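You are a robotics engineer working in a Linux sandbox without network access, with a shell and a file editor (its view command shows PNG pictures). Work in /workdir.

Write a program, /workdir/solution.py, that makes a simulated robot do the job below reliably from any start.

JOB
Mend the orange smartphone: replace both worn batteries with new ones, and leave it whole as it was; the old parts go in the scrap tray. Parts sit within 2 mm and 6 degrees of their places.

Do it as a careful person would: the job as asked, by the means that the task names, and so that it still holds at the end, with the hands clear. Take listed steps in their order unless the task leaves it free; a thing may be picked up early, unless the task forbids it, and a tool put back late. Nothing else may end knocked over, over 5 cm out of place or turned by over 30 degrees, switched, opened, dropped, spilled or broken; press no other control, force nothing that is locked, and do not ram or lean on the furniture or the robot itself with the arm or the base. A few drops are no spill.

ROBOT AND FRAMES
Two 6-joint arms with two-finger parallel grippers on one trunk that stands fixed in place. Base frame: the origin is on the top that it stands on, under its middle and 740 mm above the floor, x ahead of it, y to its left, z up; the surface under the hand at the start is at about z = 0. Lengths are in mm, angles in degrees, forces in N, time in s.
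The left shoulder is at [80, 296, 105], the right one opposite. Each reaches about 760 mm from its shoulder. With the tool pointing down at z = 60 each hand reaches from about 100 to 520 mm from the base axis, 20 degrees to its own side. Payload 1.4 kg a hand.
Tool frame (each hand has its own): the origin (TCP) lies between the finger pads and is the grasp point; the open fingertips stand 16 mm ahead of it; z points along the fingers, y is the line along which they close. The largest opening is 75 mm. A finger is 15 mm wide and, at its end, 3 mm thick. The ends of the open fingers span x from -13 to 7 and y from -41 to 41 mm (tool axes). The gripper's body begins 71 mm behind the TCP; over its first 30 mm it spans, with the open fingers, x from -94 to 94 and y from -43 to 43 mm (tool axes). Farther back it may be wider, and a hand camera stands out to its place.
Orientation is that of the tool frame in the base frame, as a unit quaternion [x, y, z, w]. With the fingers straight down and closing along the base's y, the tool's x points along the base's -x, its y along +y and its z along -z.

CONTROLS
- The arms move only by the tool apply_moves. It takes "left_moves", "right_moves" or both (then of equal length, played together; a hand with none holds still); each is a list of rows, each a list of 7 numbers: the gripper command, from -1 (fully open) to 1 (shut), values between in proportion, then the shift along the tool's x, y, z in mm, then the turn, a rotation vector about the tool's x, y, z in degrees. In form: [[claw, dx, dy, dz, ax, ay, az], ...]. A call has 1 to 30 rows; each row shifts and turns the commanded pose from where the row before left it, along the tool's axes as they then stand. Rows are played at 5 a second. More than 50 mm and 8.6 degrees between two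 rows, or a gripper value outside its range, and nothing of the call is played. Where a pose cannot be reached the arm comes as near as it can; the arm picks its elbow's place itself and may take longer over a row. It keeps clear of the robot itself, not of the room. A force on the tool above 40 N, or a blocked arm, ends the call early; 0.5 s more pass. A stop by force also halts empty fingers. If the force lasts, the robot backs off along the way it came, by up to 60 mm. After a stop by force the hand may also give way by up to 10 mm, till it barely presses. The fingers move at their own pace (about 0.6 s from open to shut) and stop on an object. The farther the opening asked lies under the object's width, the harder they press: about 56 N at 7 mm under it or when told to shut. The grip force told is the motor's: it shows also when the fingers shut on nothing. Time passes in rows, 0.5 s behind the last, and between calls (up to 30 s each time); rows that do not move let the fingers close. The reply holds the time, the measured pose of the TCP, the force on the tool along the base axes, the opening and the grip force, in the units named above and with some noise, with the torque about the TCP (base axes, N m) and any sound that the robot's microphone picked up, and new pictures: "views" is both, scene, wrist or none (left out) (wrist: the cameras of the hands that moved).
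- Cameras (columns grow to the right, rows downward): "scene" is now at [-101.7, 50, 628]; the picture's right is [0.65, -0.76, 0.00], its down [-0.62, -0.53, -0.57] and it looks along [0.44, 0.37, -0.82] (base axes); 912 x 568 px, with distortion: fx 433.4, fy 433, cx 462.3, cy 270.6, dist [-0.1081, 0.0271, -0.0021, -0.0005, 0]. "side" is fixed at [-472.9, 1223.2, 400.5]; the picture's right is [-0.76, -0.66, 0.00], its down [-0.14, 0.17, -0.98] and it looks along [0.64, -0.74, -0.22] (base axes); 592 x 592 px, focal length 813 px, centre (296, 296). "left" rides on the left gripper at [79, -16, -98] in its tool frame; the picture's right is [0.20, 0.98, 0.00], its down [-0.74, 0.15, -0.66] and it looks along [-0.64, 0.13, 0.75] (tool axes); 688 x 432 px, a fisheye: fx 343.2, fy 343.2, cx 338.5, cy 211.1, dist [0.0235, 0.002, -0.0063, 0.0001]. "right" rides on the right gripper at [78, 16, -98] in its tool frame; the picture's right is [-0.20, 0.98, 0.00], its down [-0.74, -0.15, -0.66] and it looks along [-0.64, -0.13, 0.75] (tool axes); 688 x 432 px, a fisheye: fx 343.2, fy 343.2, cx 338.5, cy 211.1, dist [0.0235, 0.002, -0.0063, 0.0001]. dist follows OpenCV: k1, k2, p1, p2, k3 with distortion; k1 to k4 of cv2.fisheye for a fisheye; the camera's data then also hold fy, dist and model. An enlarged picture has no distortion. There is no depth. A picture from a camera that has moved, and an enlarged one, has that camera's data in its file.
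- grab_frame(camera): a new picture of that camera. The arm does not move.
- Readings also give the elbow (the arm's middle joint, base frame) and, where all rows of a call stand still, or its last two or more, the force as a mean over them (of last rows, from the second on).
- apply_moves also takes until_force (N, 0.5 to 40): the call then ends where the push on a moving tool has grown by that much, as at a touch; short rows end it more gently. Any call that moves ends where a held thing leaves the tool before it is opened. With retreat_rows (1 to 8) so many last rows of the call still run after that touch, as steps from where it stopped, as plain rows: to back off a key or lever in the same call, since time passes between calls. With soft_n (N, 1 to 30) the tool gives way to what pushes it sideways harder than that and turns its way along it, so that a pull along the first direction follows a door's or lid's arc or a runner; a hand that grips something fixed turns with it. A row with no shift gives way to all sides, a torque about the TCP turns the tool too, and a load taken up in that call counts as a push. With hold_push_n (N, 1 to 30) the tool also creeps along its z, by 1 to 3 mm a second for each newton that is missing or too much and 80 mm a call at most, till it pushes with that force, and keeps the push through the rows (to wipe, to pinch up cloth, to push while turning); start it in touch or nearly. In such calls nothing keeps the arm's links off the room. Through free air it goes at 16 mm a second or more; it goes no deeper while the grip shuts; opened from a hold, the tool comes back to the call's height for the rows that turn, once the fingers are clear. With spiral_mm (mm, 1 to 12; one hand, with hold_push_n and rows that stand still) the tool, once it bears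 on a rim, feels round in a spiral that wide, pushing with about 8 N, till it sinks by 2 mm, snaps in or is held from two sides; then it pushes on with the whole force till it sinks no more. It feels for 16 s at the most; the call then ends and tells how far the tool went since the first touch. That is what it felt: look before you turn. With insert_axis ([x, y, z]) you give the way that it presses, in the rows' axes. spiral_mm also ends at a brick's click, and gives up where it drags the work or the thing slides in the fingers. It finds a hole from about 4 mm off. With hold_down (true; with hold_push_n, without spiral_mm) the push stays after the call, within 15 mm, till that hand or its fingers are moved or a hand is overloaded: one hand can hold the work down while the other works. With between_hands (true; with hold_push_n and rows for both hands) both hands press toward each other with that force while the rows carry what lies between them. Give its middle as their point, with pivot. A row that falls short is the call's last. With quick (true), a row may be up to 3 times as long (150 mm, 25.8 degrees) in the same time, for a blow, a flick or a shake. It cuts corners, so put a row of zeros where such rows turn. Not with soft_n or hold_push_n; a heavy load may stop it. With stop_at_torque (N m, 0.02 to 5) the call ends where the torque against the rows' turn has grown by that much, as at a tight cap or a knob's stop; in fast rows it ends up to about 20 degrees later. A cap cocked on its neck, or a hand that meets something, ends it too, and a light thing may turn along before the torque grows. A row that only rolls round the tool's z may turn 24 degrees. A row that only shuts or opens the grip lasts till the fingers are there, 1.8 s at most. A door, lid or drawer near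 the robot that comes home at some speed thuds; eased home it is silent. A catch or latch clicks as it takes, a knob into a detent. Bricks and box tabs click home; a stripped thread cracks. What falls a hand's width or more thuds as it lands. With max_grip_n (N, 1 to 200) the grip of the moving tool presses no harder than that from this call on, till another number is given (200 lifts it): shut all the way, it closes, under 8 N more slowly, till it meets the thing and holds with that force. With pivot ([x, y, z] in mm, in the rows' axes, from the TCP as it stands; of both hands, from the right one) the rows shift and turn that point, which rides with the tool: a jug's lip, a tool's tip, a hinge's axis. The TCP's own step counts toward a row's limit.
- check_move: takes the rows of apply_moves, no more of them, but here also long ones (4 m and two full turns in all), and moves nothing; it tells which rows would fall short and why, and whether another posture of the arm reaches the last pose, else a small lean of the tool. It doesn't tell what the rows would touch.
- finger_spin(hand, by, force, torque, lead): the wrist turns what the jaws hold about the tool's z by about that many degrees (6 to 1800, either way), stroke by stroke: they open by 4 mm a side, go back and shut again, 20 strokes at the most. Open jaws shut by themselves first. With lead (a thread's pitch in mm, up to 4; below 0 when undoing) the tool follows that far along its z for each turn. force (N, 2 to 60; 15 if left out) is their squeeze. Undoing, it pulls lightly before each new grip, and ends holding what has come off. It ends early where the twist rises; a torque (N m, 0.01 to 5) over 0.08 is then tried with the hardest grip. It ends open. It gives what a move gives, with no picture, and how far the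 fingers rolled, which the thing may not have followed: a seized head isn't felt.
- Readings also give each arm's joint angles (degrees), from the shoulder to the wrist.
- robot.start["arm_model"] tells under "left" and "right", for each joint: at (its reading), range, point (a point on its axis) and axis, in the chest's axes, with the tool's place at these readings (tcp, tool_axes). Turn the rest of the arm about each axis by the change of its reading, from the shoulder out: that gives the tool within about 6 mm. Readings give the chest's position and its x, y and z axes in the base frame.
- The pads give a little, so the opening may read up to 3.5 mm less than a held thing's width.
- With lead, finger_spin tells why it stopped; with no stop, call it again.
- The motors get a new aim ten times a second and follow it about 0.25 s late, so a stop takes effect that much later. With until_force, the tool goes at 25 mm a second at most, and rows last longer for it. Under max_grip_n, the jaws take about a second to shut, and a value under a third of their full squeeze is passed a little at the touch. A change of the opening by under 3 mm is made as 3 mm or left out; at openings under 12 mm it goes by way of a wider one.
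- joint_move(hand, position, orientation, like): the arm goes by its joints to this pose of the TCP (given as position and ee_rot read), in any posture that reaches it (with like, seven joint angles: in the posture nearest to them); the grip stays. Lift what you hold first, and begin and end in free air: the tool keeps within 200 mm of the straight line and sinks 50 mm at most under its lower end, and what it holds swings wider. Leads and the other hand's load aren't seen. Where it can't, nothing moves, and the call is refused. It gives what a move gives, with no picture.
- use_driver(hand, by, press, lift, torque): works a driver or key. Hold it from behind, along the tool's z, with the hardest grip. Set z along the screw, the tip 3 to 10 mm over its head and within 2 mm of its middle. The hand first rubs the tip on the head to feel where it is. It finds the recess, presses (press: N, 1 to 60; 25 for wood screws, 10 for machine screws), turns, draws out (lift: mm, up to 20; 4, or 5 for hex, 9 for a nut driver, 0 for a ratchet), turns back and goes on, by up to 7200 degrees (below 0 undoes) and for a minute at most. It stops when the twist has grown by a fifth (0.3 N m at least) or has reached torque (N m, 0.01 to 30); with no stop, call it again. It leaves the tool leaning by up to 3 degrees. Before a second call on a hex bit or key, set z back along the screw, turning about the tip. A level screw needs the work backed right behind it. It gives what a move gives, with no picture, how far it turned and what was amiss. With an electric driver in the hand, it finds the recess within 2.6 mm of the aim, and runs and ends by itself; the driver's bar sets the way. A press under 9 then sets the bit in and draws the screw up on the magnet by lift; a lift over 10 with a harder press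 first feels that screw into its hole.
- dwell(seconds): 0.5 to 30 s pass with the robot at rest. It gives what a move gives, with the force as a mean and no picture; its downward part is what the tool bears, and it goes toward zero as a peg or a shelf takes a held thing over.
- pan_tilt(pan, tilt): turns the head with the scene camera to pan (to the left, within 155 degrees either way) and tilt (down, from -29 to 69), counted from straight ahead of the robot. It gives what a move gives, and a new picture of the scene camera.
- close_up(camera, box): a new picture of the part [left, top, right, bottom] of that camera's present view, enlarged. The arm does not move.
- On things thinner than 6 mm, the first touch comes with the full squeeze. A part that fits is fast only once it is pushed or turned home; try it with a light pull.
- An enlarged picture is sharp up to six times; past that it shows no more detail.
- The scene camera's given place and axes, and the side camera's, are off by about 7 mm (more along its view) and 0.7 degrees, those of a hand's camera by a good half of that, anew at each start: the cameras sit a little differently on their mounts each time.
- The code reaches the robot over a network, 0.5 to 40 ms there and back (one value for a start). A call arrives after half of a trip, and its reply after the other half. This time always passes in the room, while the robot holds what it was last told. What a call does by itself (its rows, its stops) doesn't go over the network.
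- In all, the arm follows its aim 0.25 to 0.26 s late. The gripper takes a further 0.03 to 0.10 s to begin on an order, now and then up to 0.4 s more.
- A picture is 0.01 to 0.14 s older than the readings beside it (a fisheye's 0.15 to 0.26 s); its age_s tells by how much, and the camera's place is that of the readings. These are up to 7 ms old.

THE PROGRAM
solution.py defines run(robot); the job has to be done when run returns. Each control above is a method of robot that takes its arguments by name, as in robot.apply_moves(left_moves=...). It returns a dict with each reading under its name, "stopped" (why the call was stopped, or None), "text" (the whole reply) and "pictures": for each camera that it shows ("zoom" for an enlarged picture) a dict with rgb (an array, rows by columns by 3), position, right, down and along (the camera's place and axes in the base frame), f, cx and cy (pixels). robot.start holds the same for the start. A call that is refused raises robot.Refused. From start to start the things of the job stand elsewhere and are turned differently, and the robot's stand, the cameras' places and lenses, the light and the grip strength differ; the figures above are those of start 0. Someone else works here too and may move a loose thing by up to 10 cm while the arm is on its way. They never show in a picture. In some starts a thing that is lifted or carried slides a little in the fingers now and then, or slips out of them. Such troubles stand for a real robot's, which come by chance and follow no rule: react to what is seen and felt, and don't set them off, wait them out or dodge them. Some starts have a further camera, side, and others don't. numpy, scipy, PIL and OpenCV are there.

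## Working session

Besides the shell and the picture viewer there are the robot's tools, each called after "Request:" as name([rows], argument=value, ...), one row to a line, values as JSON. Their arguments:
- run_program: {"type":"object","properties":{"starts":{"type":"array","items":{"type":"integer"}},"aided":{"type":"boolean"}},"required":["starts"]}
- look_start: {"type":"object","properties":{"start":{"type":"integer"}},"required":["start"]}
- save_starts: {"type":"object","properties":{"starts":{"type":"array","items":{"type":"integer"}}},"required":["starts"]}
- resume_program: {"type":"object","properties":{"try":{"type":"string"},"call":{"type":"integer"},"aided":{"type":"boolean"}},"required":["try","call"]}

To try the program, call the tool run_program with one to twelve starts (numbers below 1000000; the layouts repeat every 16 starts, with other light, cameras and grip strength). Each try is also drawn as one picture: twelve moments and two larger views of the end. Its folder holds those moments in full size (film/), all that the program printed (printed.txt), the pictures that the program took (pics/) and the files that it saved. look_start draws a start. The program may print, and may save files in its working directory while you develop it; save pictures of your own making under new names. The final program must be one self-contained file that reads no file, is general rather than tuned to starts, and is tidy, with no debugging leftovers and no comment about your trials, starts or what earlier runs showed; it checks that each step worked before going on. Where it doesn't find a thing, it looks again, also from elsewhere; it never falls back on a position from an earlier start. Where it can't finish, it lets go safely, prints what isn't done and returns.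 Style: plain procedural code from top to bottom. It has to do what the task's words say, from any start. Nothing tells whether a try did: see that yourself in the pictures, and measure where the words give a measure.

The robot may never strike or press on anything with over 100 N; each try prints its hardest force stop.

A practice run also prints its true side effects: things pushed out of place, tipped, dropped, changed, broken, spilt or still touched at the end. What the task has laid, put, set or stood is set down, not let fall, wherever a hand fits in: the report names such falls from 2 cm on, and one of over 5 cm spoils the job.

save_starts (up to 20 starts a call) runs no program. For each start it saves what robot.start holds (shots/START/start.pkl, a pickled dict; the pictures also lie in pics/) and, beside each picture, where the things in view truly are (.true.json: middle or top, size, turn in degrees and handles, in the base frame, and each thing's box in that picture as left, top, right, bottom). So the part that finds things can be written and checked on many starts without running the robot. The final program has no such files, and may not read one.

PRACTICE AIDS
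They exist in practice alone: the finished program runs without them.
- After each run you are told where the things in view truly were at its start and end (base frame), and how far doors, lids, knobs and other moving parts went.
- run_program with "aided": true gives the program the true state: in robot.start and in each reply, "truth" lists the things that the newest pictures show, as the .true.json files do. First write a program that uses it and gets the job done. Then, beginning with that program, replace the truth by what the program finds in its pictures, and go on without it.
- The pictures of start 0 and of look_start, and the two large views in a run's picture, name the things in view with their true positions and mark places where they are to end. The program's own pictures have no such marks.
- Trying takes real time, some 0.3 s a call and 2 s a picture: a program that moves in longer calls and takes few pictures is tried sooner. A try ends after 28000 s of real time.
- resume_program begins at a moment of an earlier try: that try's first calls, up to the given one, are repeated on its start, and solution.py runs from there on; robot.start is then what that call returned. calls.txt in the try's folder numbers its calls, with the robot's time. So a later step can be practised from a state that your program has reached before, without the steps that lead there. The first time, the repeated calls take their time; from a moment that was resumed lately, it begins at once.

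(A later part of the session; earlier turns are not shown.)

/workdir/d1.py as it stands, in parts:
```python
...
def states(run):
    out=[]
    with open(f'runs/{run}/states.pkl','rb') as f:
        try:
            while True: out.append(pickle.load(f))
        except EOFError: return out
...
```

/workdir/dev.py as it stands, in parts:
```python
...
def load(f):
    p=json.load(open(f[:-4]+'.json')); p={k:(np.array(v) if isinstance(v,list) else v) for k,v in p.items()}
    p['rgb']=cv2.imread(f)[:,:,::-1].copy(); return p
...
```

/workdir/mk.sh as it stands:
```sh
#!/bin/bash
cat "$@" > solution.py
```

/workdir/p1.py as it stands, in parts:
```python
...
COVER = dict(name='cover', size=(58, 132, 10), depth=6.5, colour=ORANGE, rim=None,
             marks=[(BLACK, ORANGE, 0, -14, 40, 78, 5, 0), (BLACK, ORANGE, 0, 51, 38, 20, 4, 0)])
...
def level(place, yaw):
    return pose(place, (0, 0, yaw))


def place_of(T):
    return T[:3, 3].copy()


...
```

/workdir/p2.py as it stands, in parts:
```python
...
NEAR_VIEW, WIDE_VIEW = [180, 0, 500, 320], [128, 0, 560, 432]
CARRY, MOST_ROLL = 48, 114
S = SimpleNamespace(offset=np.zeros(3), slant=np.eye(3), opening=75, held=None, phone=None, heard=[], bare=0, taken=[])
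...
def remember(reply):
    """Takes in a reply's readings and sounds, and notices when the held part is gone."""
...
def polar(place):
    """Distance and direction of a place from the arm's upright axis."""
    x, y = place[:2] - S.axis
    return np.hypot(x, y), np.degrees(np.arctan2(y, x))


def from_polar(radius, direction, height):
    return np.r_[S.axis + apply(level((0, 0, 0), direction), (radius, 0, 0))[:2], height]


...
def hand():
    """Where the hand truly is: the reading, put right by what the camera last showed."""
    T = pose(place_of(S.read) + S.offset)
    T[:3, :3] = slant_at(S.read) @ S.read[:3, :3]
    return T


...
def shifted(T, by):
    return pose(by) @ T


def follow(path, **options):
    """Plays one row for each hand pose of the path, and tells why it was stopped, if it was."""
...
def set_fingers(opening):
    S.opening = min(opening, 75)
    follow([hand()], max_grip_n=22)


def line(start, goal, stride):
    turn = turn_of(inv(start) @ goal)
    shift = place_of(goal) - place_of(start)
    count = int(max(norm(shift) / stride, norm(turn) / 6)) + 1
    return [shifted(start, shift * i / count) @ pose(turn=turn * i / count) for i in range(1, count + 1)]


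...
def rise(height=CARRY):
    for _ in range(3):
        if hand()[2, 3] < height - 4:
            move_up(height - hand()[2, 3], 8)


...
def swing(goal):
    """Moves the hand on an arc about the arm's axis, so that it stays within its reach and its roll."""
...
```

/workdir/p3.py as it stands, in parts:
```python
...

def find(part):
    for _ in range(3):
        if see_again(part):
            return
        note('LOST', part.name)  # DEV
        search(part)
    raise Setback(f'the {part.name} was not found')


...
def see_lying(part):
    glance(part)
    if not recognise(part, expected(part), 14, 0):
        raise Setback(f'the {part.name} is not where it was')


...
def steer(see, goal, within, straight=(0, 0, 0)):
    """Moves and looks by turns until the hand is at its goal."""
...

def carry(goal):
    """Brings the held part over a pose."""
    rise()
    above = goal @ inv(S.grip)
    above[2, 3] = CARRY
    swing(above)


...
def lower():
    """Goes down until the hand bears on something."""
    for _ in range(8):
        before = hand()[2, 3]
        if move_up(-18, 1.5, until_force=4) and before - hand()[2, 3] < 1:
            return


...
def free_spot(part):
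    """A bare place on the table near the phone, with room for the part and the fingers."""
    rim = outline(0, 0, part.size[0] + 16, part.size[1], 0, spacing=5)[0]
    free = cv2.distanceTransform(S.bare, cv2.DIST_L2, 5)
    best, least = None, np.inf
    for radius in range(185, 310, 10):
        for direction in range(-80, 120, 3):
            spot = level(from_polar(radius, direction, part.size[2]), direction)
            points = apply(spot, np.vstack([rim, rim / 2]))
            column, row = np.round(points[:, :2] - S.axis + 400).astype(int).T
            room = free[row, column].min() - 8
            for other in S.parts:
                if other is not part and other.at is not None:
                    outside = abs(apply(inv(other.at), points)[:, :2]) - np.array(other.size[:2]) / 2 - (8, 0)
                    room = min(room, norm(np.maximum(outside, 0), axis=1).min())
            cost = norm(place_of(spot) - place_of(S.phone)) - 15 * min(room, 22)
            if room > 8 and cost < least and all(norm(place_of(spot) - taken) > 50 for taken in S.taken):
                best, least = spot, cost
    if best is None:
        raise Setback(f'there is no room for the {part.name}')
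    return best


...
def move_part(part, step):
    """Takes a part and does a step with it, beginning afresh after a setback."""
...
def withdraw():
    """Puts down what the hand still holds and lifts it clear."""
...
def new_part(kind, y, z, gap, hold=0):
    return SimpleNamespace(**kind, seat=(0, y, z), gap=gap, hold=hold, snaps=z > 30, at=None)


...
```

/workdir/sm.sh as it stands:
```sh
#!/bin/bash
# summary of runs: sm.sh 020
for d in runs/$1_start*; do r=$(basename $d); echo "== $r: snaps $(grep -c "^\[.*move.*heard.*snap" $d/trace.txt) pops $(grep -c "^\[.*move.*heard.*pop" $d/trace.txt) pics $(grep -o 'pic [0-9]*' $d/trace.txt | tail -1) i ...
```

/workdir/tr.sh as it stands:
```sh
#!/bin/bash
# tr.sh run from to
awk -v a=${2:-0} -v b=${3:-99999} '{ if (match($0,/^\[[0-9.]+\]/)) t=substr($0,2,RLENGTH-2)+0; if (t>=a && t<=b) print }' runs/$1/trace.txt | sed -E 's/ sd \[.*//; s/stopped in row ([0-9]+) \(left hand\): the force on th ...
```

View /workdir/tmp/a.png

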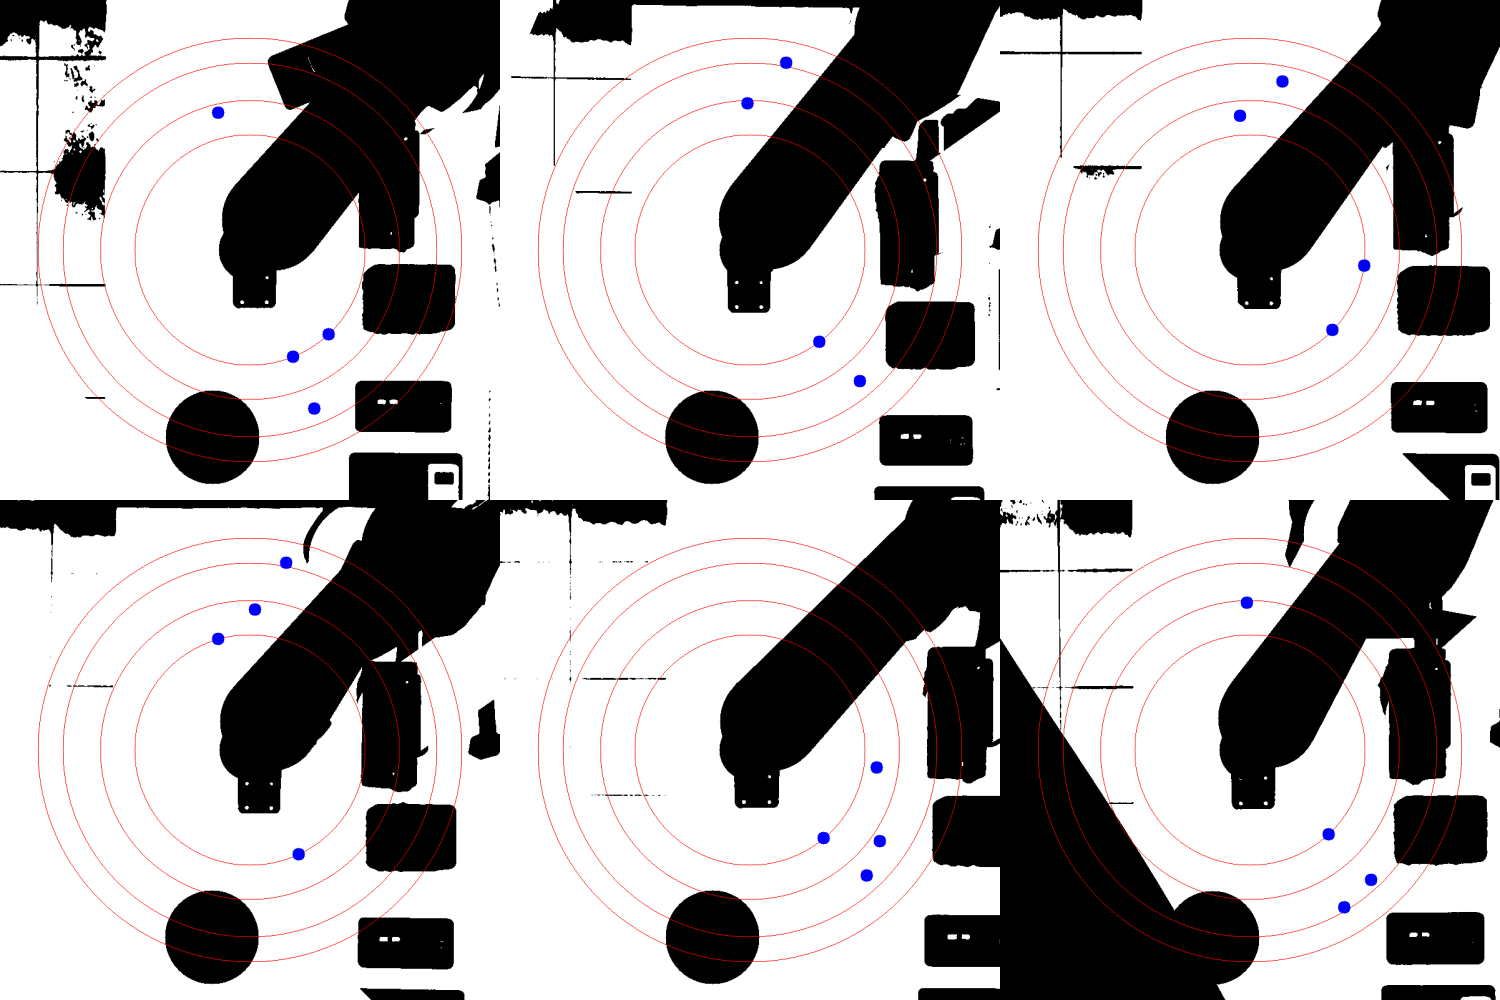

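```bash
cd /workdir && python - <<'E'
s=open('p3.py').read()
s=s.replace("""    \"\"\"A bare place on the table near the phone, with room for the part and the fingers.\"\"\"""","""    \"\"\"A bare place near the phone and well within reach, with room for the part and the fingers.\"\"\"""")
s=s.replace("""            cost = norm(place_of(spot) - place_of(S.phone)) - 15 * min(room, 22)
""","""            cost = norm(place_of(spot) - place_of(S.phone)) - 15 * min(room, 22) + 5 * max(245 - radius, 0)
""")
s=s.replace('''def carry(goal):''','''def drag_out(part):
    """Slides a part that lies too near the arm's foot for a grip outward, with the shut fingertips on its top."""
    radius, direction = polar(place_of(part.at))
    touch = level(from_polar(radius + 6, direction, part.at[2, 3] + 10), direction - 45)
    set_fingers(0)
    swing(level(from_polar(radius + 6, direction, CARRY), direction - 45))
    steer(lambda: see_lying(part), lambda: touch, (4, 4, 4))
    lower()
    way = from_polar(NEAREST + 12, direction, 0) - from_polar(radius, direction, 0)
    follow(line(hand(), shifted(hand(), way), 2), hold_push_n=5)
    part.at = shifted(part.at, way)
    rise()
    set_fingers(75)


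def carry(goal):''')
s=s.replace('''            find(part)
            if step is not scrap''','''            find(part)
            if polar(place_of(part.at))[0] < NEAREST:
                drag_out(part)
                find(part)
            if step is not scrap''')
open('p3.py','w').write(s)
s=open('p2.py').read()
s=s.replace("CARRY, MOST_ROLL = 48, 114","CARRY, NEAREST, MOST_ROLL = 48, 162, 114")
open('p2.py','w').write(s)
E
cat > probe.py <<'E'


def run(robot):
    import pickle
    S.robot = robot
    remember(robot.start)
    S.axis = np.array([60., 300.])
    S.mount = np.array(MOUNT); S.phone = np.array(PHONE); S.opening = 70
    cover = new_part(COVER, 0, 34, 12, -12)
    S.parts = [cover]
    cover.at = level((139, 184, 10), -64)
    S.bare = np.ones((801, 801), np.uint8)
    move_part(cover, insert)
    withdraw()
E
python - <<'E'
import pickle
f=open('runs/024_start103/states.pkl','rb')
while True:
    try: s=pickle.load(f)
    except EOFError: break
open('probe.py','a').write(f"MOUNT={s['mount'].tolist()}\nPHONE={s['phone'].tolist()}\n")
E
./mk.sh p1.py p2.py dv.py p3.py probe.py
```

```text
(no output)
```

Request:
resume_program(try="024_start103", call=415)

```text
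start 103: the program ran to its end; ended at 600 s after 58 calls; force stops 0; side effects: none; picture: runs/026_start103/film.png
truly, at the start (base frame, mm): blue battery middle [303.0, 563.0, 14.0], turned -115.0 degrees; blue battery middle [230.0, 596.0, 14.0], turned -115.0 degrees; phone cover middle [269.0, 348.0, 29.0], turned -90.0 degrees; scrap tray top [299.0, 163.0, 4.0], turned -90.0 degrees; power bank cover middle [354.0, -188.0, 10.0], turned -90.0 degrees; power bank leaflet middle [533.0, -188.0, 133.0], turned -90.0 degrees; orange phone leaflet middle [530.0, 418.0, 133.0], turned -85.0 degrees; black work mat middle [304.0, -188.0, 2.0], turned -90.0 degrees; scrap tray middle [299.0, 163.0, 11.0], turned -90.0 degrees; power bank case middle [262.0, -188.0, 10.0], turned -90.0 degrees; charge display middle [339.0, -8.0, 14.0], turned -90.0 degrees; small parts mat middle [299.0, -8.0, 5.0], turned -90.0 degrees; green parts mat middle [266.0, 579.0, 5.0], turned -115.0 degrees; charger board middle [265.0, -8.0, 14.0], turned -90.0 degrees
truly, at the end (base frame, mm): blue battery middle [269.0, 355.0, 26.0], turned -90.0 degrees; blue battery middle [269.0, 322.0, 26.0], turned -89.0 degrees; camera module middle [260.0, 401.0, 27.0], turned -90.0 degrees; charging board middle [269.0, 295.0, 25.0], turned -90.0 degrees; connector shield middle [269.0, 375.0, 26.0], turned -90.0 degrees; charging coil middle [269.0, 337.0, 26.0], turned -90.0 degrees; speaker module middle [269.0, 301.0, 26.0], turned -90.0 degrees; phone cover middle [269.0, 348.0, 29.0], turned -90.0 degrees; worn battery middle [326.0, 163.0, 8.0], turned 180.0 degrees; worn battery middle [274.0, 162.0, 8.0], turned -180.0 degrees; scrap tray top [299.0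, 163.0, 4.0], turned -90.0 degrees; power bank cover middle [354.0, -188.0, 10.0], turned -90.0 degrees; power bank leaflet middle [533.0, -188.0, 133.0], turned -90.0 degrees; black work mat middle [304.0, -188.0, 2.0], turned -90.0 degrees; power bank case middle [262.0, -188.0, 10.0], turned -90.0 degrees; scrap tray middle [299.0, 163.0, 11.0], turned -90.0 degrees
```

```bash
cd /workdir && ./tr.sh 026_start103 0 560 | grep -v "^[a-z]" | sed -E 's/ err \[[^]]*\]//; s/ in hand.*//' | cut -c1-150
```

```text
[521.1] move 1 {} F [-0.2, 0.1, -0.8] w 70.7 hand [-132.19 -160.4 48.4 0.09 0.26 -64.49] 
[522.1] part cover pic 1 prior agreed 1.0 [-129.66 -157.46 9.69 0.11 1.31 -63.52]
[526.1] move 1 {'max_grip_n': 22} F [0.4, -0.6, -0.7] w 0.0 hand [-130.85 -160.66 48.8 -0. 0. -64.61] 
[528.3] move 8 {} F [-0.5, -0.2, 0.0] w 0.0 hand [-126.05 -162.04 48. -0.09 0.09 -99.32] 
[530.8] move 10 {uf8} F [-0.4, -0.1, 0.2] w 0.0 hand [-124.64 -164.96 20.2 -0.09 -0.65 -100.59] 
[531.8] part cover pic 2 prior agreed 0.88 [-129.38 -157.38 10.51 0.25 1.37 -63.52]
[531.8] steer 0 [2.27 2.01 0.51 0.38 -0.43 -0.52]
[534.6] move 13 {uf4} TOUCH@11 F [-0.3, 0.9, 1.4] w 0.0 hand [-124.74 -164.46 11.4 -0.09 -0.65 -100.7] 
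[535.9] move 13 {uf4} TOUCH@4 F [0.5, 0.8, 1.5] w 0.0 hand [-124.74 -164.46 11.4 -0.09 -0.65 -100.7] 
[540.2] move 19 {'hold_push_n': 5} F [-1.2, 1.8, 5.0] w 0.0 hand [-111.67 -183.68 11.43 -0.64 2.13 -100.93] 
[541.7] move 5 {} F [-0.9, 0.8, -0.7] w 0.0 hand [-105.38 -190.78 40.9 -0.28 -0.09 -100.47] 
[542.5] move 1 {} F [0.4, -0.5, 0.6] w 0.0 hand [-105.66 -191.81 47.8 -0.28 -0.28 -100.59] 
[543.6] move 1 {'max_grip_n': 22} F [0.6, -0.4, 0.5] w 74.4 hand [-105.22 -191.48 49.2 -0.09 -0.28 -100.59] 
[545.7] move 8 {} F [0.2, 0.1, 0.8] w 74.4 hand [-107.58 -189.58 49.4 -0.17 -0.51 -64.02] 
[546.7] part cover pic 3 prior agreed 0.24 [-112.73 -185.65 10. -0.58 0.53 -63.3]
[546.7] part cover pic 3 match agreed 1.0 [-118.75 -173.76 10.03 0.01 1.22 -62.62]
[547.8] move 1 {'max_grip_n': 22} F [-0.3, -0.2, -0.2] w 69.6 hand [-107.92 -188.33 49.8 -0.09 -0.26 -63.91] 
[550.9] move 13 {uf8} F [-0.7, -0.5, 0.0] w 69.6 hand [-129.33 -179.31 14.11 0.17 1.02 -62.35] 
[552.0] part cover pic 4 prior agreed 1.0 [-117.87 -174.29 9.72 0.31 1.52 -62.57]
[552.0] steer 0 [-0.92 -0.52 0.16 0.13 -0.48 0.22]
[554.1] move 8 {uf8} F [0.1, 0.2, 0.8] w 69.6 hand [-129.55 -179.21 3.71 0.26 1.62 -62.6] 
[555.1] part cover pic 5 prior agreed 1.0 [-118.2 -174.7 9.93 0.37 1.58 -62.72]
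[555.1] steer 0 [-0.89 -0.03 0.05 -0. -0.05 0.12]
[556.5] move 1 {'max_grip_n': 22} F [1.1, 0.3, 0.0] w 57.7 hand [-129.85 -179.2 3.21 0.26 1.62 -62.71] 
[556.5] GRIPPED cover [-118.2 -174.7 9.93 0.37 1.58 -62.72] seat (0, 0, 34) grip [0.92 12.03 6.45 0. 0.05 -0.12] 57.7
[558.6] move 8 {} F [0.2, -0.3, -0.3] w 57.7 hand [-130.64 -177.89 16.92 0.43 2.13 -62.71] 
[560.0] move 4 {} F [-0.2, 0.1, -0.1] w 57.7 hand [-130.24 -177.59 48.62 0.43 2.13 -62.71] 
```

```bash
cd /workdir && sed -i 's/from_polar(NEAREST + 12, direction, 0)/from_polar(NEAREST + 25, direction, 0)/' p3.py && ./mk.sh p1.py p2.py dv.py p3.py && python -c "import solution"
```

```text
(no output)
```

Request:
run_program(starts=[103,106,107,108,109,110,111,112])

```text
start 103: the program ran to its end; ended at 516 s after 410 calls; force stops 0; side effects: none; picture: runs/027_start103/film.png
truly, at the start (base frame, mm): blue battery middle [303.0, 563.0, 14.0], turned -115.0 degrees; blue battery middle [230.0, 596.0, 14.0], turned -115.0 degrees; phone cover middle [269.0, 348.0, 29.0], turned -90.0 degrees; scrap tray top [299.0, 163.0, 4.0], turned -90.0 degrees; power bank cover middle [354.0, -188.0, 10.0], turned -90.0 degrees; power bank leaflet middle [533.0, -188.0, 133.0], turned -90.0 degrees; orange phone leaflet middle [530.0, 418.0, 133.0], turned -85.0 degrees; black work mat middle [304.0, -188.0, 2.0], turned -90.0 degrees; scrap tray middle [299.0, 163.0, 11.0], turned -90.0 degrees; power bank case middle [262.0, -188.0, 10.0], turned -90.0 degrees; charge display middle [339.0, -8.0, 14.0], turned -90.0 degrees; small parts mat middle [299.0, -8.0, 5.0], turned -90.0 degrees; green parts mat middle [266.0, 579.0, 5.0], turned -115.0 degrees; charger board middle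 [265.0, -8.0, 14.0], turned -90.0 degrees
truly, at the end (base frame, mm): blue battery middle [269.0, 355.0, 26.0], turned -90.0 degrees; blue battery middle [269.0, 322.0, 26.0], turned -90.0 degrees; phone cover middle [269.0, 348.0, 29.0], turned -90.0 degrees; worn battery middle [325.0, 166.0, 8.0], turned -180.0 degrees; worn battery middle [274.0, 163.0, 8.0], turned -180.0 degrees; scrap tray top [299.0, 163.0, 4.0], turned -90.0 degrees; power bank cover middle [354.0, -188.0, 10.0], turned -90.0 degrees; power bank leaflet middle [533.0, -188.0, 133.0], turned -90.0 degrees; black work mat middle [304.0, -188.0, 2.0], turned -90.0 degrees; power bank case middle [262.0, -188.0, 10.0], turned -90.0 degrees; scrap tray middle [299.0, 163.0, 11.0], turned -90.0 degrees; orange phone leaflet middle [530.0, 418.0, 133.0], turned -85.0 degrees; green parts mat middle [266.0, 579.0, 5.0], turned -115.0 degrees; charge display middle [339.0, -8.0, 14.0], turned -90.0 degrees; small parts mat middle [299.0, -8.0, 5.0], turned -90.0 degrees; charger board middle [265.0, -8.0, 14.0], turned -90.0 degrees

start 106: the program ran to its end; ended at 550 s after 435 calls; force stops 0; side effects: none; picture: runs/027_start106/film.png
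truly, at the start (base frame, mm): blue battery middle [260.0, 566.0, 14.0], turned -99.0 degrees; blue battery middle [181.0, 578.0, 14.0], turned -99.0 degrees; phone cover middle [319.0, 398.0, 29.0], turned -90.0 degrees; scrap tray top [349.0, 213.0, 4.0], turned -90.0 degrees; scrap tray middle [349.0, 213.0, 11.0], turned -90.0 degrees; orange phone leaflet middle [558.0, 354.0, 133.0], turned -84.0 degrees; power bank cover middle [404.0, -138.0, 10.0], turned -90.0 degrees; black work mat middle [354.0, -138.0, 2.0], turned -90.0 degrees; power bank case middle [312.0, -138.0, 10.0], turned -90.0 degrees; power bank leaflet middle [583.0, -138.0, 133.0], turned -90.0 degrees; charge display middle [389.0, 42.0, 14.0], turned -90.0 degrees; small parts mat middle [349.0, 42.0, 5.0], turned -90.0 degrees; charger board middle [315.0, 42.0, 14.0], turned -90.0 degrees; green parts mat middle [221.0, 572.0, 5.0], turned -99.0 degrees
truly, at the end (base frame, mm): blue battery middle [319.0, 405.0, 26.0], turned -90.0 degrees; blue battery middle [319.0, 372.0, 26.0], turned -90.0 degrees; phone cover middle [319.0, 398.0, 29.0], turned -90.0 degrees; worn battery middle [370.0, 214.0, 8.0], turned 179.0 degrees; worn battery middle [319.0, 215.0, 8.0], turned 179.0 degrees; scrap tray top [349.0, 213.0, 4.0], turned -90.0 degrees; power bank cover middle [404.0, -138.0, 10.0], turned -90.0 degrees; black work mat middle [354.0, -138.0, 2.0], turned -90.0 degrees; scrap tray middle [349.0, 213.0, 11.0], turned -90.0 degrees; power bank case middle [312.0, -138.0, 10.0], turned -90.0 degrees; green parts mat middle [221.0, 572.0, 5.0], turned -99.0 degrees; power bank leaflet middle [583.0, -138.0, 133.0], turned -90.0 degrees; orange phone leaflet middle [558.0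, 354.0, 133.0], turned -84.0 degrees; charger board middle [315.0, 42.0, 14.0], turned -90.0 degrees; charge display middle [389.0, 42.0, 14.0], turned -90.0 degrees; small parts mat middle [349.0, 42.0, 5.0], turned -90.0 degrees

start 107: the program ran to its end; ended at 548 s after 454 calls; force stops 0; side effects: none; picture: runs/027_start107/film.png
truly, at the start (base frame, mm): blue battery middle [295.0, 556.0, 14.0], turned -64.0 degrees; blue battery middle [223.0, 521.0, 14.0], turned -64.0 degrees; phone cover middle [369.0, 348.0, 29.0], turned -90.0 degrees; scrap tray top [399.0, 163.0, 4.0], turned -90.0 degrees; black work mat middle [404.0, -188.0, 2.0], turned -90.0 degrees; power bank cover middle [454.0, -188.0, 10.0], turned -90.0 degrees; power bank case middle [362.0, -188.0, 10.0], turned -90.0 degrees; scrap tray middle [399.0, 163.0, 11.0], turned -90.0 degrees; orange phone leaflet middle [598.0, 277.0, 133.0], turned -87.0 degrees; power bank leaflet middle [633.0, -188.0, 133.0], turned -90.0 degrees; green parts mat middle [259.0, 539.0, 5.0], turned -64.0 degrees; charge display middle [439.0, -8.0, 14.0], turned -90.0 degrees; charger board middle [365.0, -8.0, 14.0], turned -90.0 degrees; small parts mat middle [399.0, -8.0, 5.0], turned -90.0 degrees
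truly, at the end (base frame, mm): blue battery middle [369.0, 355.0, 26.0], turned -90.0 degrees; blue battery middle [369.0, 322.0, 26.0], turned -90.0 degrees; phone cover middle [369.0, 348.0, 29.0], turned -90.0 degrees; worn battery middle [421.0, 161.0, 8.0], turned 180.0 degrees; worn battery middle [369.0, 168.0, 8.0], turned -177.0 degrees; scrap tray top [399.0, 163.0, 4.0], turned -90.0 degrees; black work mat middle [404.0, -188.0, 2.0], turned -90.0 degrees; power bank cover middle [454.0, -188.0, 10.0], turned -90.0 degrees; power bank case middle [362.0, -188.0, 10.0], turned -90.0 degrees; scrap tray middle [399.0, 163.0, 11.0], turned -90.0 degrees; green parts mat middle [259.0, 539.0, 5.0], turned -64.0 degrees; power bank leaflet middle [633.0, -188.0, 133.0], turned -90.0 degrees; orange phone leaflet middle [598.0, 277.0, 133.0], turned -87.0 degrees; charge display middle [439.0, -8.0, 14.0], turned -90.0 degrees; charger board middle [365.0, -8.0, 14.0], turned -90.0 degrees; small parts mat middle [399.0, -8.0, 5.0], turned -90.0 degrees

start 108: the program ran to its end; ended at 537 s after 412 calls; force stops 0; side effects: none; picture: runs/027_start108/film.png
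truly, at the start (base frame, mm): blue battery middle [359.0, 515.0, 14.0], turned -79.0 degrees; blue battery middle [280.0, 500.0, 14.0], turned -79.0 degrees; phone cover middle [319.0, 348.0, 29.0], turned -90.0 degrees; scrap tray top [349.0, 163.0, 4.0], turned -90.0 degrees; power bank cover middle [404.0, -188.0, 10.0], turned -90.0 degrees; black work mat middle [354.0, -188.0, 2.0], turned -90.0 degrees; orange phone leaflet middle [568.0, 331.0, 133.0], turned -95.0 degrees; scrap tray middle [349.0, 163.0, 11.0], turned -90.0 degrees; power bank case middle [312.0, -188.0, 10.0], turned -90.0 degrees; power bank leaflet middle [583.0, -188.0, 133.0], turned -90.0 degrees; green parts mat middle [320.0, 507.0, 5.0], turned -79.0 degrees; charge display middle [389.0, -8.0, 14.0], turned -90.0 degrees; small parts mat middle [349.0, -8.0, 5.0], turned -90.0 degrees; charger board middle [315.0, -8.0, 14.0], turned -90.0 degrees
truly, at the end (base frame, mm): blue battery middle [319.0, 355.0, 26.0], turned -89.0 degrees; blue battery middle [319.0, 322.0, 26.0], turned -90.0 degrees; phone cover middle [319.0, 348.0, 29.0], turned -90.0 degrees; worn battery middle [375.0, 163.0, 8.0], turned -180.0 degrees; worn battery middle [325.0, 170.0, 8.0], turned -179.0 degrees; scrap tray top [349.0, 163.0, 4.0], turned -90.0 degrees; power bank cover middle [404.0, -188.0, 10.0], turned -90.0 degrees; black work mat middle [354.0, -188.0, 2.0], turned -90.0 degrees; power bank case middle [312.0, -188.0, 10.0], turned -90.0 degrees; green parts mat middle [320.0, 507.0, 5.0], turned -79.0 degrees; power bank leaflet middle [583.0, -188.0, 133.0], turned -90.0 degrees; scrap tray middle [349.0, 163.0, 11.0], turned -90.0 degrees; orange phone leaflet middle [568.0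, 331.0, 133.0], turned -95.0 degrees; charge display middle [389.0, -8.0, 14.0], turned -90.0 degrees; small parts mat middle [349.0, -8.0, 5.0], turned -90.0 degrees; charger board middle [315.0, -8.0, 14.0], turned -90.0 degrees

start 109: the program ran to its end; ended at 535 s after 421 calls; force stops 0; side effects: none; picture: runs/027_start109/film.png
truly, at the start (base frame, mm): blue battery middle [303.0, 540.0, 14.0], turned -69.0 degrees; blue battery middle [228.0, 511.0, 14.0], turned -69.0 degrees; phone cover middle [269.0, 348.0, 29.0], turned -90.0 degrees; scrap tray top [299.0, 163.0, 4.0], turned -90.0 degrees; orange phone leaflet middle [512.0, 407.0, 133.0], turned -83.0 degrees; power bank cover middle [354.0, -188.0, 10.0], turned -90.0 degrees; power bank leaflet middle [533.0, -188.0, 133.0], turned -90.0 degrees; black work mat middle [304.0, -188.0, 2.0], turned -90.0 degrees; scrap tray middle [299.0, 163.0, 11.0], turned -90.0 degrees; power bank case middle [262.0, -188.0, 10.0], turned -90.0 degrees; green parts mat middle [266.0, 526.0, 5.0], turned -69.0 degrees; charge display middle [339.0, -8.0, 14.0], turned -90.0 degrees; small parts mat middle [299.0, -8.0, 5.0], turned -90.0 degrees; charger board middle [265.0, -8.0, 14.0], turned -90.0 degrees
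truly, at the end (base frame, mm): blue battery middle [269.0, 355.0, 26.0], turned -90.0 degrees; blue battery middle [269.0, 322.0, 26.0], turned -90.0 degrees; phone cover middle [269.0, 348.0, 29.0], turned -90.0 degrees; worn battery middle [321.0, 164.0, 8.0], turned 179.0 degrees; worn battery middle [272.0, 161.0, 8.0], turned -180.0 degrees; scrap tray top [299.0, 163.0, 4.0], turned -90.0 degrees; power bank cover middle [354.0, -188.0, 10.0], turned -90.0 degrees; power bank leaflet middle [533.0, -188.0, 133.0], turned -90.0 degrees; black work mat middle [304.0, -188.0, 2.0], turned -90.0 degrees; power bank case middle [262.0, -188.0, 10.0], turned -90.0 degrees; green parts mat middle [266.0, 526.0, 5.0], turned -69.0 degrees; scrap tray middle [299.0, 163.0, 11.0], turned -90.0 degrees; orange phone leaflet middle [512.0, 407.0, 133.0], turned -83.0 degrees; charge display middle [339.0, -8.0, 14.0], turned -90.0 degrees; small parts mat middle [299.0, -8.0, 5.0], turned -90.0 degrees; charger board middle [265.0, -8.0, 14.0], turned -90.0 degrees

start 110: the program ran to its end; ended at 548 s after 430 calls; force stops 0; side effects: none; picture: runs/027_start110/film.png
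truly, at the start (base frame, mm): blue battery middle [360.0, 505.0, 14.0], turned -111.0 degrees; blue battery middle [286.0, 534.0, 14.0], turned -111.0 degrees; phone cover middle [319.0, 348.0, 29.0], turned -90.0 degrees; scrap tray top [349.0, 163.0, 4.0], turned -90.0 degrees; orange phone leaflet middle [539.0, 294.0, 133.0], turned -90.0 degrees; power bank cover middle [404.0, -188.0, 10.0], turned -90.0 degrees; black work mat middle [354.0, -188.0, 2.0], turned -90.0 degrees; scrap tray middle [349.0, 163.0, 11.0], turned -90.0 degrees; power bank case middle [312.0, -188.0, 10.0], turned -90.0 degrees; power bank leaflet middle [583.0, -188.0, 133.0], turned -90.0 degrees; green parts mat middle [323.0, 519.0, 5.0], turned -111.0 degrees; charge display middle [389.0, -8.0, 14.0], turned -90.0 degrees; small parts mat middle [349.0, -8.0, 5.0], turned -90.0 degrees; charger board middle [315.0, -8.0, 14.0], turned -90.0 degrees
truly, at the end (base frame, mm): blue battery middle [319.0, 355.0, 26.0], turned -90.0 degrees; blue battery middle [319.0, 322.0, 26.0], turned -90.0 degrees; phone cover middle [319.0, 348.0, 29.0], turned -90.0 degrees; worn battery middle [373.0, 164.0, 8.0], turned 180.0 degrees; worn battery middle [329.0, 168.0, 8.0], turned 179.0 degrees; scrap tray top [349.0, 163.0, 4.0], turned -90.0 degrees; power bank cover middle [404.0, -188.0, 10.0], turned -90.0 degrees; black work mat middle [354.0, -188.0, 2.0], turned -90.0 degrees; power bank case middle [312.0, -188.0, 10.0], turned -90.0 degrees; power bank leaflet middle [583.0, -188.0, 133.0], turned -90.0 degrees; green parts mat middle [323.0, 519.0, 5.0], turned -111.0 degrees; scrap tray middle [349.0, 163.0, 11.0], turned -90.0 degrees; orange phone leaflet middle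 [539.0, 294.0, 133.0], turned -90.0 degrees; charge display middle [389.0, -8.0, 14.0], turned -90.0 degrees; small parts mat middle [349.0, -8.0, 5.0], turned -90.0 degrees; charger board middle [315.0, -8.0, 14.0], turned -90.0 degrees

start 111: the program ran to its end; ended at 549 s after 451 calls; force stops 0; side effects: none; picture: runs/027_start111/film.png
truly, at the start (base frame, mm): blue battery middle [393.0, 591.0, 14.0], turned -79.0 degrees; blue battery middle [314.0, 576.0, 14.0], turned -79.0 degrees; phone cover middle [369.0, 398.0, 29.0], turned -90.0 degrees; scrap tray top [399.0, 213.0, 4.0], turned -90.0 degrees; black work mat middle [404.0, -138.0, 2.0], turned -90.0 degrees; power bank cover middle [454.0, -138.0, 10.0], turned -90.0 degrees; power bank case middle [362.0, -138.0, 10.0], turned -90.0 degrees; green parts mat middle [353.0, 584.0, 5.0], turned -79.0 degrees; power bank leaflet middle [633.0, -138.0, 133.0], turned -90.0 degrees; charge display middle [439.0, 42.0, 14.0], turned -90.0 degrees; charger board middle [365.0, 42.0, 14.0], turned -90.0 degrees; small parts mat middle [399.0, 42.0, 5.0], turned -90.0 degrees
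truly, at the end (base frame, mm): blue battery middle [369.0, 405.0, 26.0], turned -90.0 degrees; blue battery middle [369.0, 372.0, 26.0], turned -90.0 degrees; phone cover middle [369.0, 398.0, 29.0], turned -90.0 degrees; worn battery middle [424.0, 211.0, 8.0], turned 179.0 degrees; worn battery middle [377.0, 217.0, 8.0], turned -178.0 degrees; scrap tray top [399.0, 213.0, 4.0], turned -90.0 degrees; black work mat middle [404.0, -138.0, 2.0], turned -90.0 degrees; power bank cover middle [454.0, -138.0, 10.0], turned -90.0 degrees; power bank case middle [362.0, -138.0, 10.0], turned -90.0 degrees; scrap tray middle [399.0, 213.0, 11.0], turned -90.0 degrees; green parts mat middle [353.0, 584.0, 5.0], turned -79.0 degrees; power bank leaflet middle [633.0, -138.0, 133.0], turned -90.0 degrees; charger board middle [365.0, 42.0, 14.0], turned -90.0 degrees; charge display middle [439.0, 42.0, 14.0], turned -90.0 degrees; small parts mat middle [399.0, 42.0, 5.0], turned -90.0 degrees; orange phone leaflet middle [636.0, 500.0, 133.0], turned -93.0 degrees

start 112: the program ran to its end; ended at 535 s after 427 calls; force stops 0; side effects: none; picture: runs/027_start112/film.png
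truly, at the start (base frame, mm): blue battery middle [269.0, 522.0, 14.0], turned -75.0 degrees; blue battery middle [191.0, 501.0, 14.0], turned -75.0 degrees; phone cover middle [269.0, 348.0, 29.0], turned -90.0 degrees; scrap tray top [299.0, 163.0, 4.0], turned -90.0 degrees; power bank cover middle [354.0, -188.0, 10.0], turned -90.0 degrees; scrap tray middle [299.0, 163.0, 11.0], turned -90.0 degrees; power bank leaflet middle [533.0, -188.0, 133.0], turned -90.0 degrees; black work mat middle [304.0, -188.0, 2.0], turned -90.0 degrees; power bank case middle [262.0, -188.0, 10.0], turned -90.0 degrees; orange phone leaflet middle [488.0, 445.0, 133.0], turned -91.0 degrees; charge display middle [339.0, -8.0, 14.0], turned -90.0 degrees; small parts mat middle [299.0, -8.0, 5.0], turned -90.0 degrees; charger board middle [265.0, -8.0, 14.0], turned -90.0 degrees; green parts mat middle [230.0, 511.0, 5.0], turned -75.0 degrees
truly, at the end (base frame, mm): blue battery middle [269.0, 355.0, 26.0], turned -90.0 degrees; blue battery middle [269.0, 321.0, 26.0], turned -90.0 degrees; phone cover middle [269.0, 348.0, 29.0], turned -90.0 degrees; worn battery middle [320.0, 161.0, 8.0], turned 179.0 degrees; worn battery middle [272.0, 160.0, 8.0], turned 179.0 degrees; scrap tray top [299.0, 163.0, 4.0], turned -91.0 degrees; power bank cover middle [354.0, -188.0, 10.0], turned -90.0 degrees; power bank leaflet middle [533.0, -188.0, 133.0], turned -90.0 degrees; black work mat middle [304.0, -188.0, 2.0], turned -90.0 degrees; green parts mat middle [230.0, 511.0, 5.0], turned -75.0 degrees; power bank case middle [262.0, -188.0, 10.0], turned -90.0 degrees; orange phone leaflet middle [488.0, 445.0, 133.0], turned -91.0 degrees; scrap tray middle [299.0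, 163.0, 11.0], turned -91.0 degrees; charge display middle [339.0, -8.0, 14.0], turned -90.0 degrees; small parts mat middle [299.0, -8.0, 5.0], turned -90.0 degrees; charger board middle [265.0, -8.0, 14.0], turned -90.0 degrees
```

```bash
cd /workdir && ./sm.sh 027; for d in runs/027_*; do echo $d $(grep "DOWN" $d/trace.txt | sed -E 's/.*DOWN (.*) height (-?[0-9]+\.[0-9]).* at \[ *(-?[0-9]+)[.0-9]* +(-?[0-9]+).*/\1:\2@\3,\4/' | tr '\n' ' '); done; for d in runs/027_*; do echo $d $(grep -o " steer [0-9]" $d/trace.txt | sort | uniq -c | awk '{printf "%s:%s ", $3, $1}'); done; grep -h "tray" runs/027_start112/trace.txt
```

```text
== 027_start103: snaps 4 pops 4 pics pic 101 inserts 16
== 027_start106: snaps 4 pops 4 pics pic 108 inserts 16
== 027_start107: snaps 4 pops 4 pics pic 111 inserts 16
[72.3] SLIP clock: 72.3
[72.3] SETBACK the speaker has slipped out
[419.9] SETBACK the speaker is not where it was
[423.2] LOST speaker
== 027_start108: snaps 4 pops 4 pics pic 101 inserts 16
== 027_start109: snaps 4 pops 4 pics pic 104 inserts 16
== 027_start110: snaps 4 pops 4 pics pic 105 inserts 16
[212.7] SLIP clock: 212.7
[212.7] SETBACK the worn battery has slipped out
== 027_start111: snaps 4 pops 4 pics pic 111 inserts 16
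[145.0] SLIP clock: 145.0
[145.0] SETBACK the shield has slipped out
== 027_start112: snaps 4 pops 4 pics pic 106 inserts 16
runs/027_start103 cover:4.9@41,564 speaker:1.7@197,96 coil:2.0@139,68 shield:7.5@-73,551 worn battery:1.1@274,164 worn battery:0.9@324,163
runs/027_start106 cover:6.2@27,563 speaker:1.5@244,139 coil:2.6@202,88 shield:3.7@139,68 worn battery:-0.4@317,211 worn battery:-0.9@374,207
runs/027_start107 cover:1.4@227,120 speaker:1.3@270,426 coil:0.0@257,356 shield:0.9@265,237 worn battery:-0.8@366,166 worn battery:-0.4@419,158
runs/027_start108 cover:1.4@186,90 speaker:2.7@68,554 coil:3.6@-7,535 shield:3.2@118,599 worn battery:1.7@323,171 worn battery:1.4@373,164
runs/027_start109 cover:9.6@41,564 speaker:1.7@197,96 coil:7.5@139,68 shield:9.8@-73,551 worn battery:-0.6@272,154 worn battery:-0.4@321,156
runs/027_start110 cover:1.4@186,89 speaker:3.2@82,554 coil:6.5@17,541 shield:6.0@-47,531 worn battery:-0.3@329,164 worn battery:-0.4@373,159
runs/027_start111 cover:-1.2@236,129 speaker:-0.7@266,359 coil:-0.8@164,586 shield:-0.9@272,269 worn battery:1.5@372,219 worn battery:1.9@422,213
runs/027_start112 cover:7.3@4,538 speaker:2.3@163,78 coil:4.1@124,22 shield:4.7@201,112 worn battery:-0.0@270,154 worn battery:-1.2@321,153
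runs/027_start103 0:34 1:10
runs/027_start106 0:34 1:15 2:3
runs/027_start107 0:36 1:10 2:3
runs/027_start108 0:34 1:11
runs/027_start109 0:34 1:9 2:2 3:1 4:1
runs/027_start110 0:36 1:12
runs/027_start111 0:36 1:15 2:2
runs/027_start112 0:34 1:12 2:2 3:1
[181.9] tray [  3.5 -20.5   5.    0.    0.    0. ]
[183.7] tray [ 0.5 -0.5  0.   0.   0.   0. ]
[218.7] tray [5.5 0.5 0.  0.  0.  0. ]
```

```bash
cd /workdir && grep -n -B4 -A4 "DOWN \(cover\|shield\)" runs/027_start109/trace.txt | sed -E 's/stopped in row ([0-9]+)[^F]*F/TOUCH@\1 F/; s/ +/ /g; s/ err \[[^]]*\]//' | cut -c1-200; grep GRIPPED runs/027_start109/trace.txt | sed -E 's/ +/ /g' | cut -c1-150 | head -4;  ./tr.sh 027_start107 414 440 | grep -v "^[a-z]" | sed -E 's/ F \[[^]]*\]//; s/ err \[[^]]*\]//; s/ in hand.*//' | cut -c1-140 | head -30
```

```text
26-[38.9] move 16 {} None F [0.2, 0.8, 0.0] w 57.4 hand [-211.72 220.41 48.65 -0.19 0.05 91.09] 
27-[40.7] move 6 {'until_force': 8} None F [0.0, -0.1, 0.3] w 57.4 hand [-212.84 224.25 20.95 0.81 -0.06 92.12] 
28-[43.3] move 13 {'until_force': 4} TOUCH@10 F [-0.6, -0.2, 0.7] w 57.4 hand [-212.35 224.17 12.75 0.9 -0.15 92. ] 
29-[44.8] move 13 {'until_force': 4} TOUCH@5 F [-1.0, 0.9, 0.9] w 57.4 hand [-212.25 224.19 12.75 0.99 -0.24 92. ] 
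30:[44.8] DOWN cover height 9.6012223831532 at [ 41.51 564.15 10. ]
31-[45.7] move 1 {'max_grip_n': 22} None F [0.1, 0.1, -0.1] w 69.6 hand [-212.11 222.46 12.65 0.64 0.13 92. ] 
32-[47.3] move 5 {} None F [-0.9, 0.0, -1.1] w 69.6 hand [-211.41 221.4 23.94 0.19 0.42 92. ] 
33-[48.3] part cover pic 7 prior agreed 1.0 [-223.53 223.35 15.94 1.74 -0.42 91.8 ] in hand [ 2.29 12. -8.08 0.42 -1.52 -0.19]
34-[49.7] move 4 {} None F [-0.1, 0.4, -0.4] w 69.6 hand [-211.63 221.81 47.94 0.29 0.51 92.12] 
--
114-[141.1] move 20 {} None F [0.5, -0.2, 0.5] w 47.7 hand [-335.81 211.93 47.73 -0.47 -0.53 115.74] 
115-[142.9] move 6 {'until_force': 8} None F [-0.1, 0.6, 1.1] w 47.7 hand [-340.98 215.22 21.03 0. -0.65 116.21] 
116-[145.3] move 13 {'until_force': 4} TOUCH@9 F [-0.4, 0.1, 0.8] w 47.7 hand [-341.66 214.85 12.83 -0.1 -0.75 116.21] 
117-[146.8] move 13 {'until_force': 4} TOUCH@5 F [0.5, -0.4, 1.7] w 47.7 hand [-341.66 214.95 12.83 -0.1 -0.75 116.21] 
118:[146.8] DOWN shield height 9.806108758745902 at [-73.8 551.44 8.4 ]
119-[147.7] move 1 {'max_grip_n': 22} None F [-0.4, 0.2, 0.1] w 59.6 hand [-341.91 215.02 12.63 0.01 -0.46 116.57] 
120-[149.2] move 5 {} None F [0.3, -0.7, -1.6] w 59.6 hand [-341.58 213.03 24.82 -0.76 -0.06 116.57] 
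121-[150.3] part shield pic 23 prior agreed 1.0 [-341.04 214.63 17.43 2.13 -0.19 115.9 ] in hand [ 1.18 -0.66 -7.18 1.18 -2.11 -0.66]
122-[151.6] move 3 {} None F [0.7, -0.7, -0.6] w 59.6 hand [-340.29 212.88 47.12 -0.76 -0.05 116.46] 
[30.8] GRIPPED cover [-0.13 0.27 33.61 0.24 -0.34 -0.09] seat (0, 0, 34) grip [-0.42 11.46 6.74 -0.26 0.12 0.14] 57.7
[63.8] GRIPPED speaker [ -0.04 -46.6 30.13 -0.9 0.08 0.06] seat (0, -47, 30.6) grip [-0.69 0.13 4.61 0.07 0.15 -0.01] 47.7
[99.1] GRIPPED coil [ -0.05 -10.67 30.25 0.44 0.1 0.22] seat (0, -11, 30.6) grip [-1.03 0.24 4.61 0.4 0.43 0.01] 47.7
[131.9] GRIPPED shield [-0. 26.43 30.97 0.09 -0.13 -0.02] seat (0, 27, 30.6) grip [-0.81 -0.4 4.76 0.24 -0.01 -0.37] 47.7
[414.9] part speaker pic 85 prior agreed 1.0 [-101.18 80.69 9.1 -0.15 -0.12 32.35]
[416.2] move 1 {'max_grip_n': 22} w 60.0 hand [-99.62 78.47 48.69 0.21 -0.16 31.79] 
[418.9] move 11 {uf8} w 60.0 hand [-100.98 80.92 13.39 0.05 -0.48 32.35] 
[419.9] part speaker pic 86 prior agreed 0.0 [-101.18 80.69 9.1 0. 0. 32.35]
[419.9] SETBACK the speaker is not where it was
[421.5] move 5 {} w 60.0 hand [-101.87 80.7 45.2 -0.2 -0.07 32.35] 
[422.2] move 1 {} w 60.0 hand [-100.47 80.94 49.8 -0.2 -0.07 32.3] 
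[423.2] part speaker pic 87 prior agreed 0.0 [-101.18 80.69 9.1 0. 0. 32.35]
[423.2] LOST speaker
[425.2] move 7 {} w 60.0 hand [-101.23 80.98 98.9 -0.28 0.17 32.3] 
[426.1] move 1 {'max_grip_n': 22} w 74.8 hand [-100.89 81. 99.4 -0.28 0.01 32.3] 
[429.8] move 16 {} w 74.8 hand [-138.43 57.14 130.75 2.02 -0.8 -56.81] 
[430.8] part speaker pic 88 prior agreed 0.0 [-92.75 86.08 11.4 0. 0. 1.58]
[430.8] part speaker pic 88 match agreed 1.0 [-169.94 62.03 6.33 -0.27 -0.21 32.03]
[437.2] move 21 {} w 74.8 hand [-169.92 61.35 49.49 -0.02 -0.04 30.96] 
[438.2] part speaker pic 89 prior agreed 1.0 [-167.16 58.9 9.88 -0. -0.03 32.6]
[439.5] move 1 {'max_grip_n': 22} w 60.0 hand [-170.13 61.75 49.49 -0.02 -0.04 31.43] 
```

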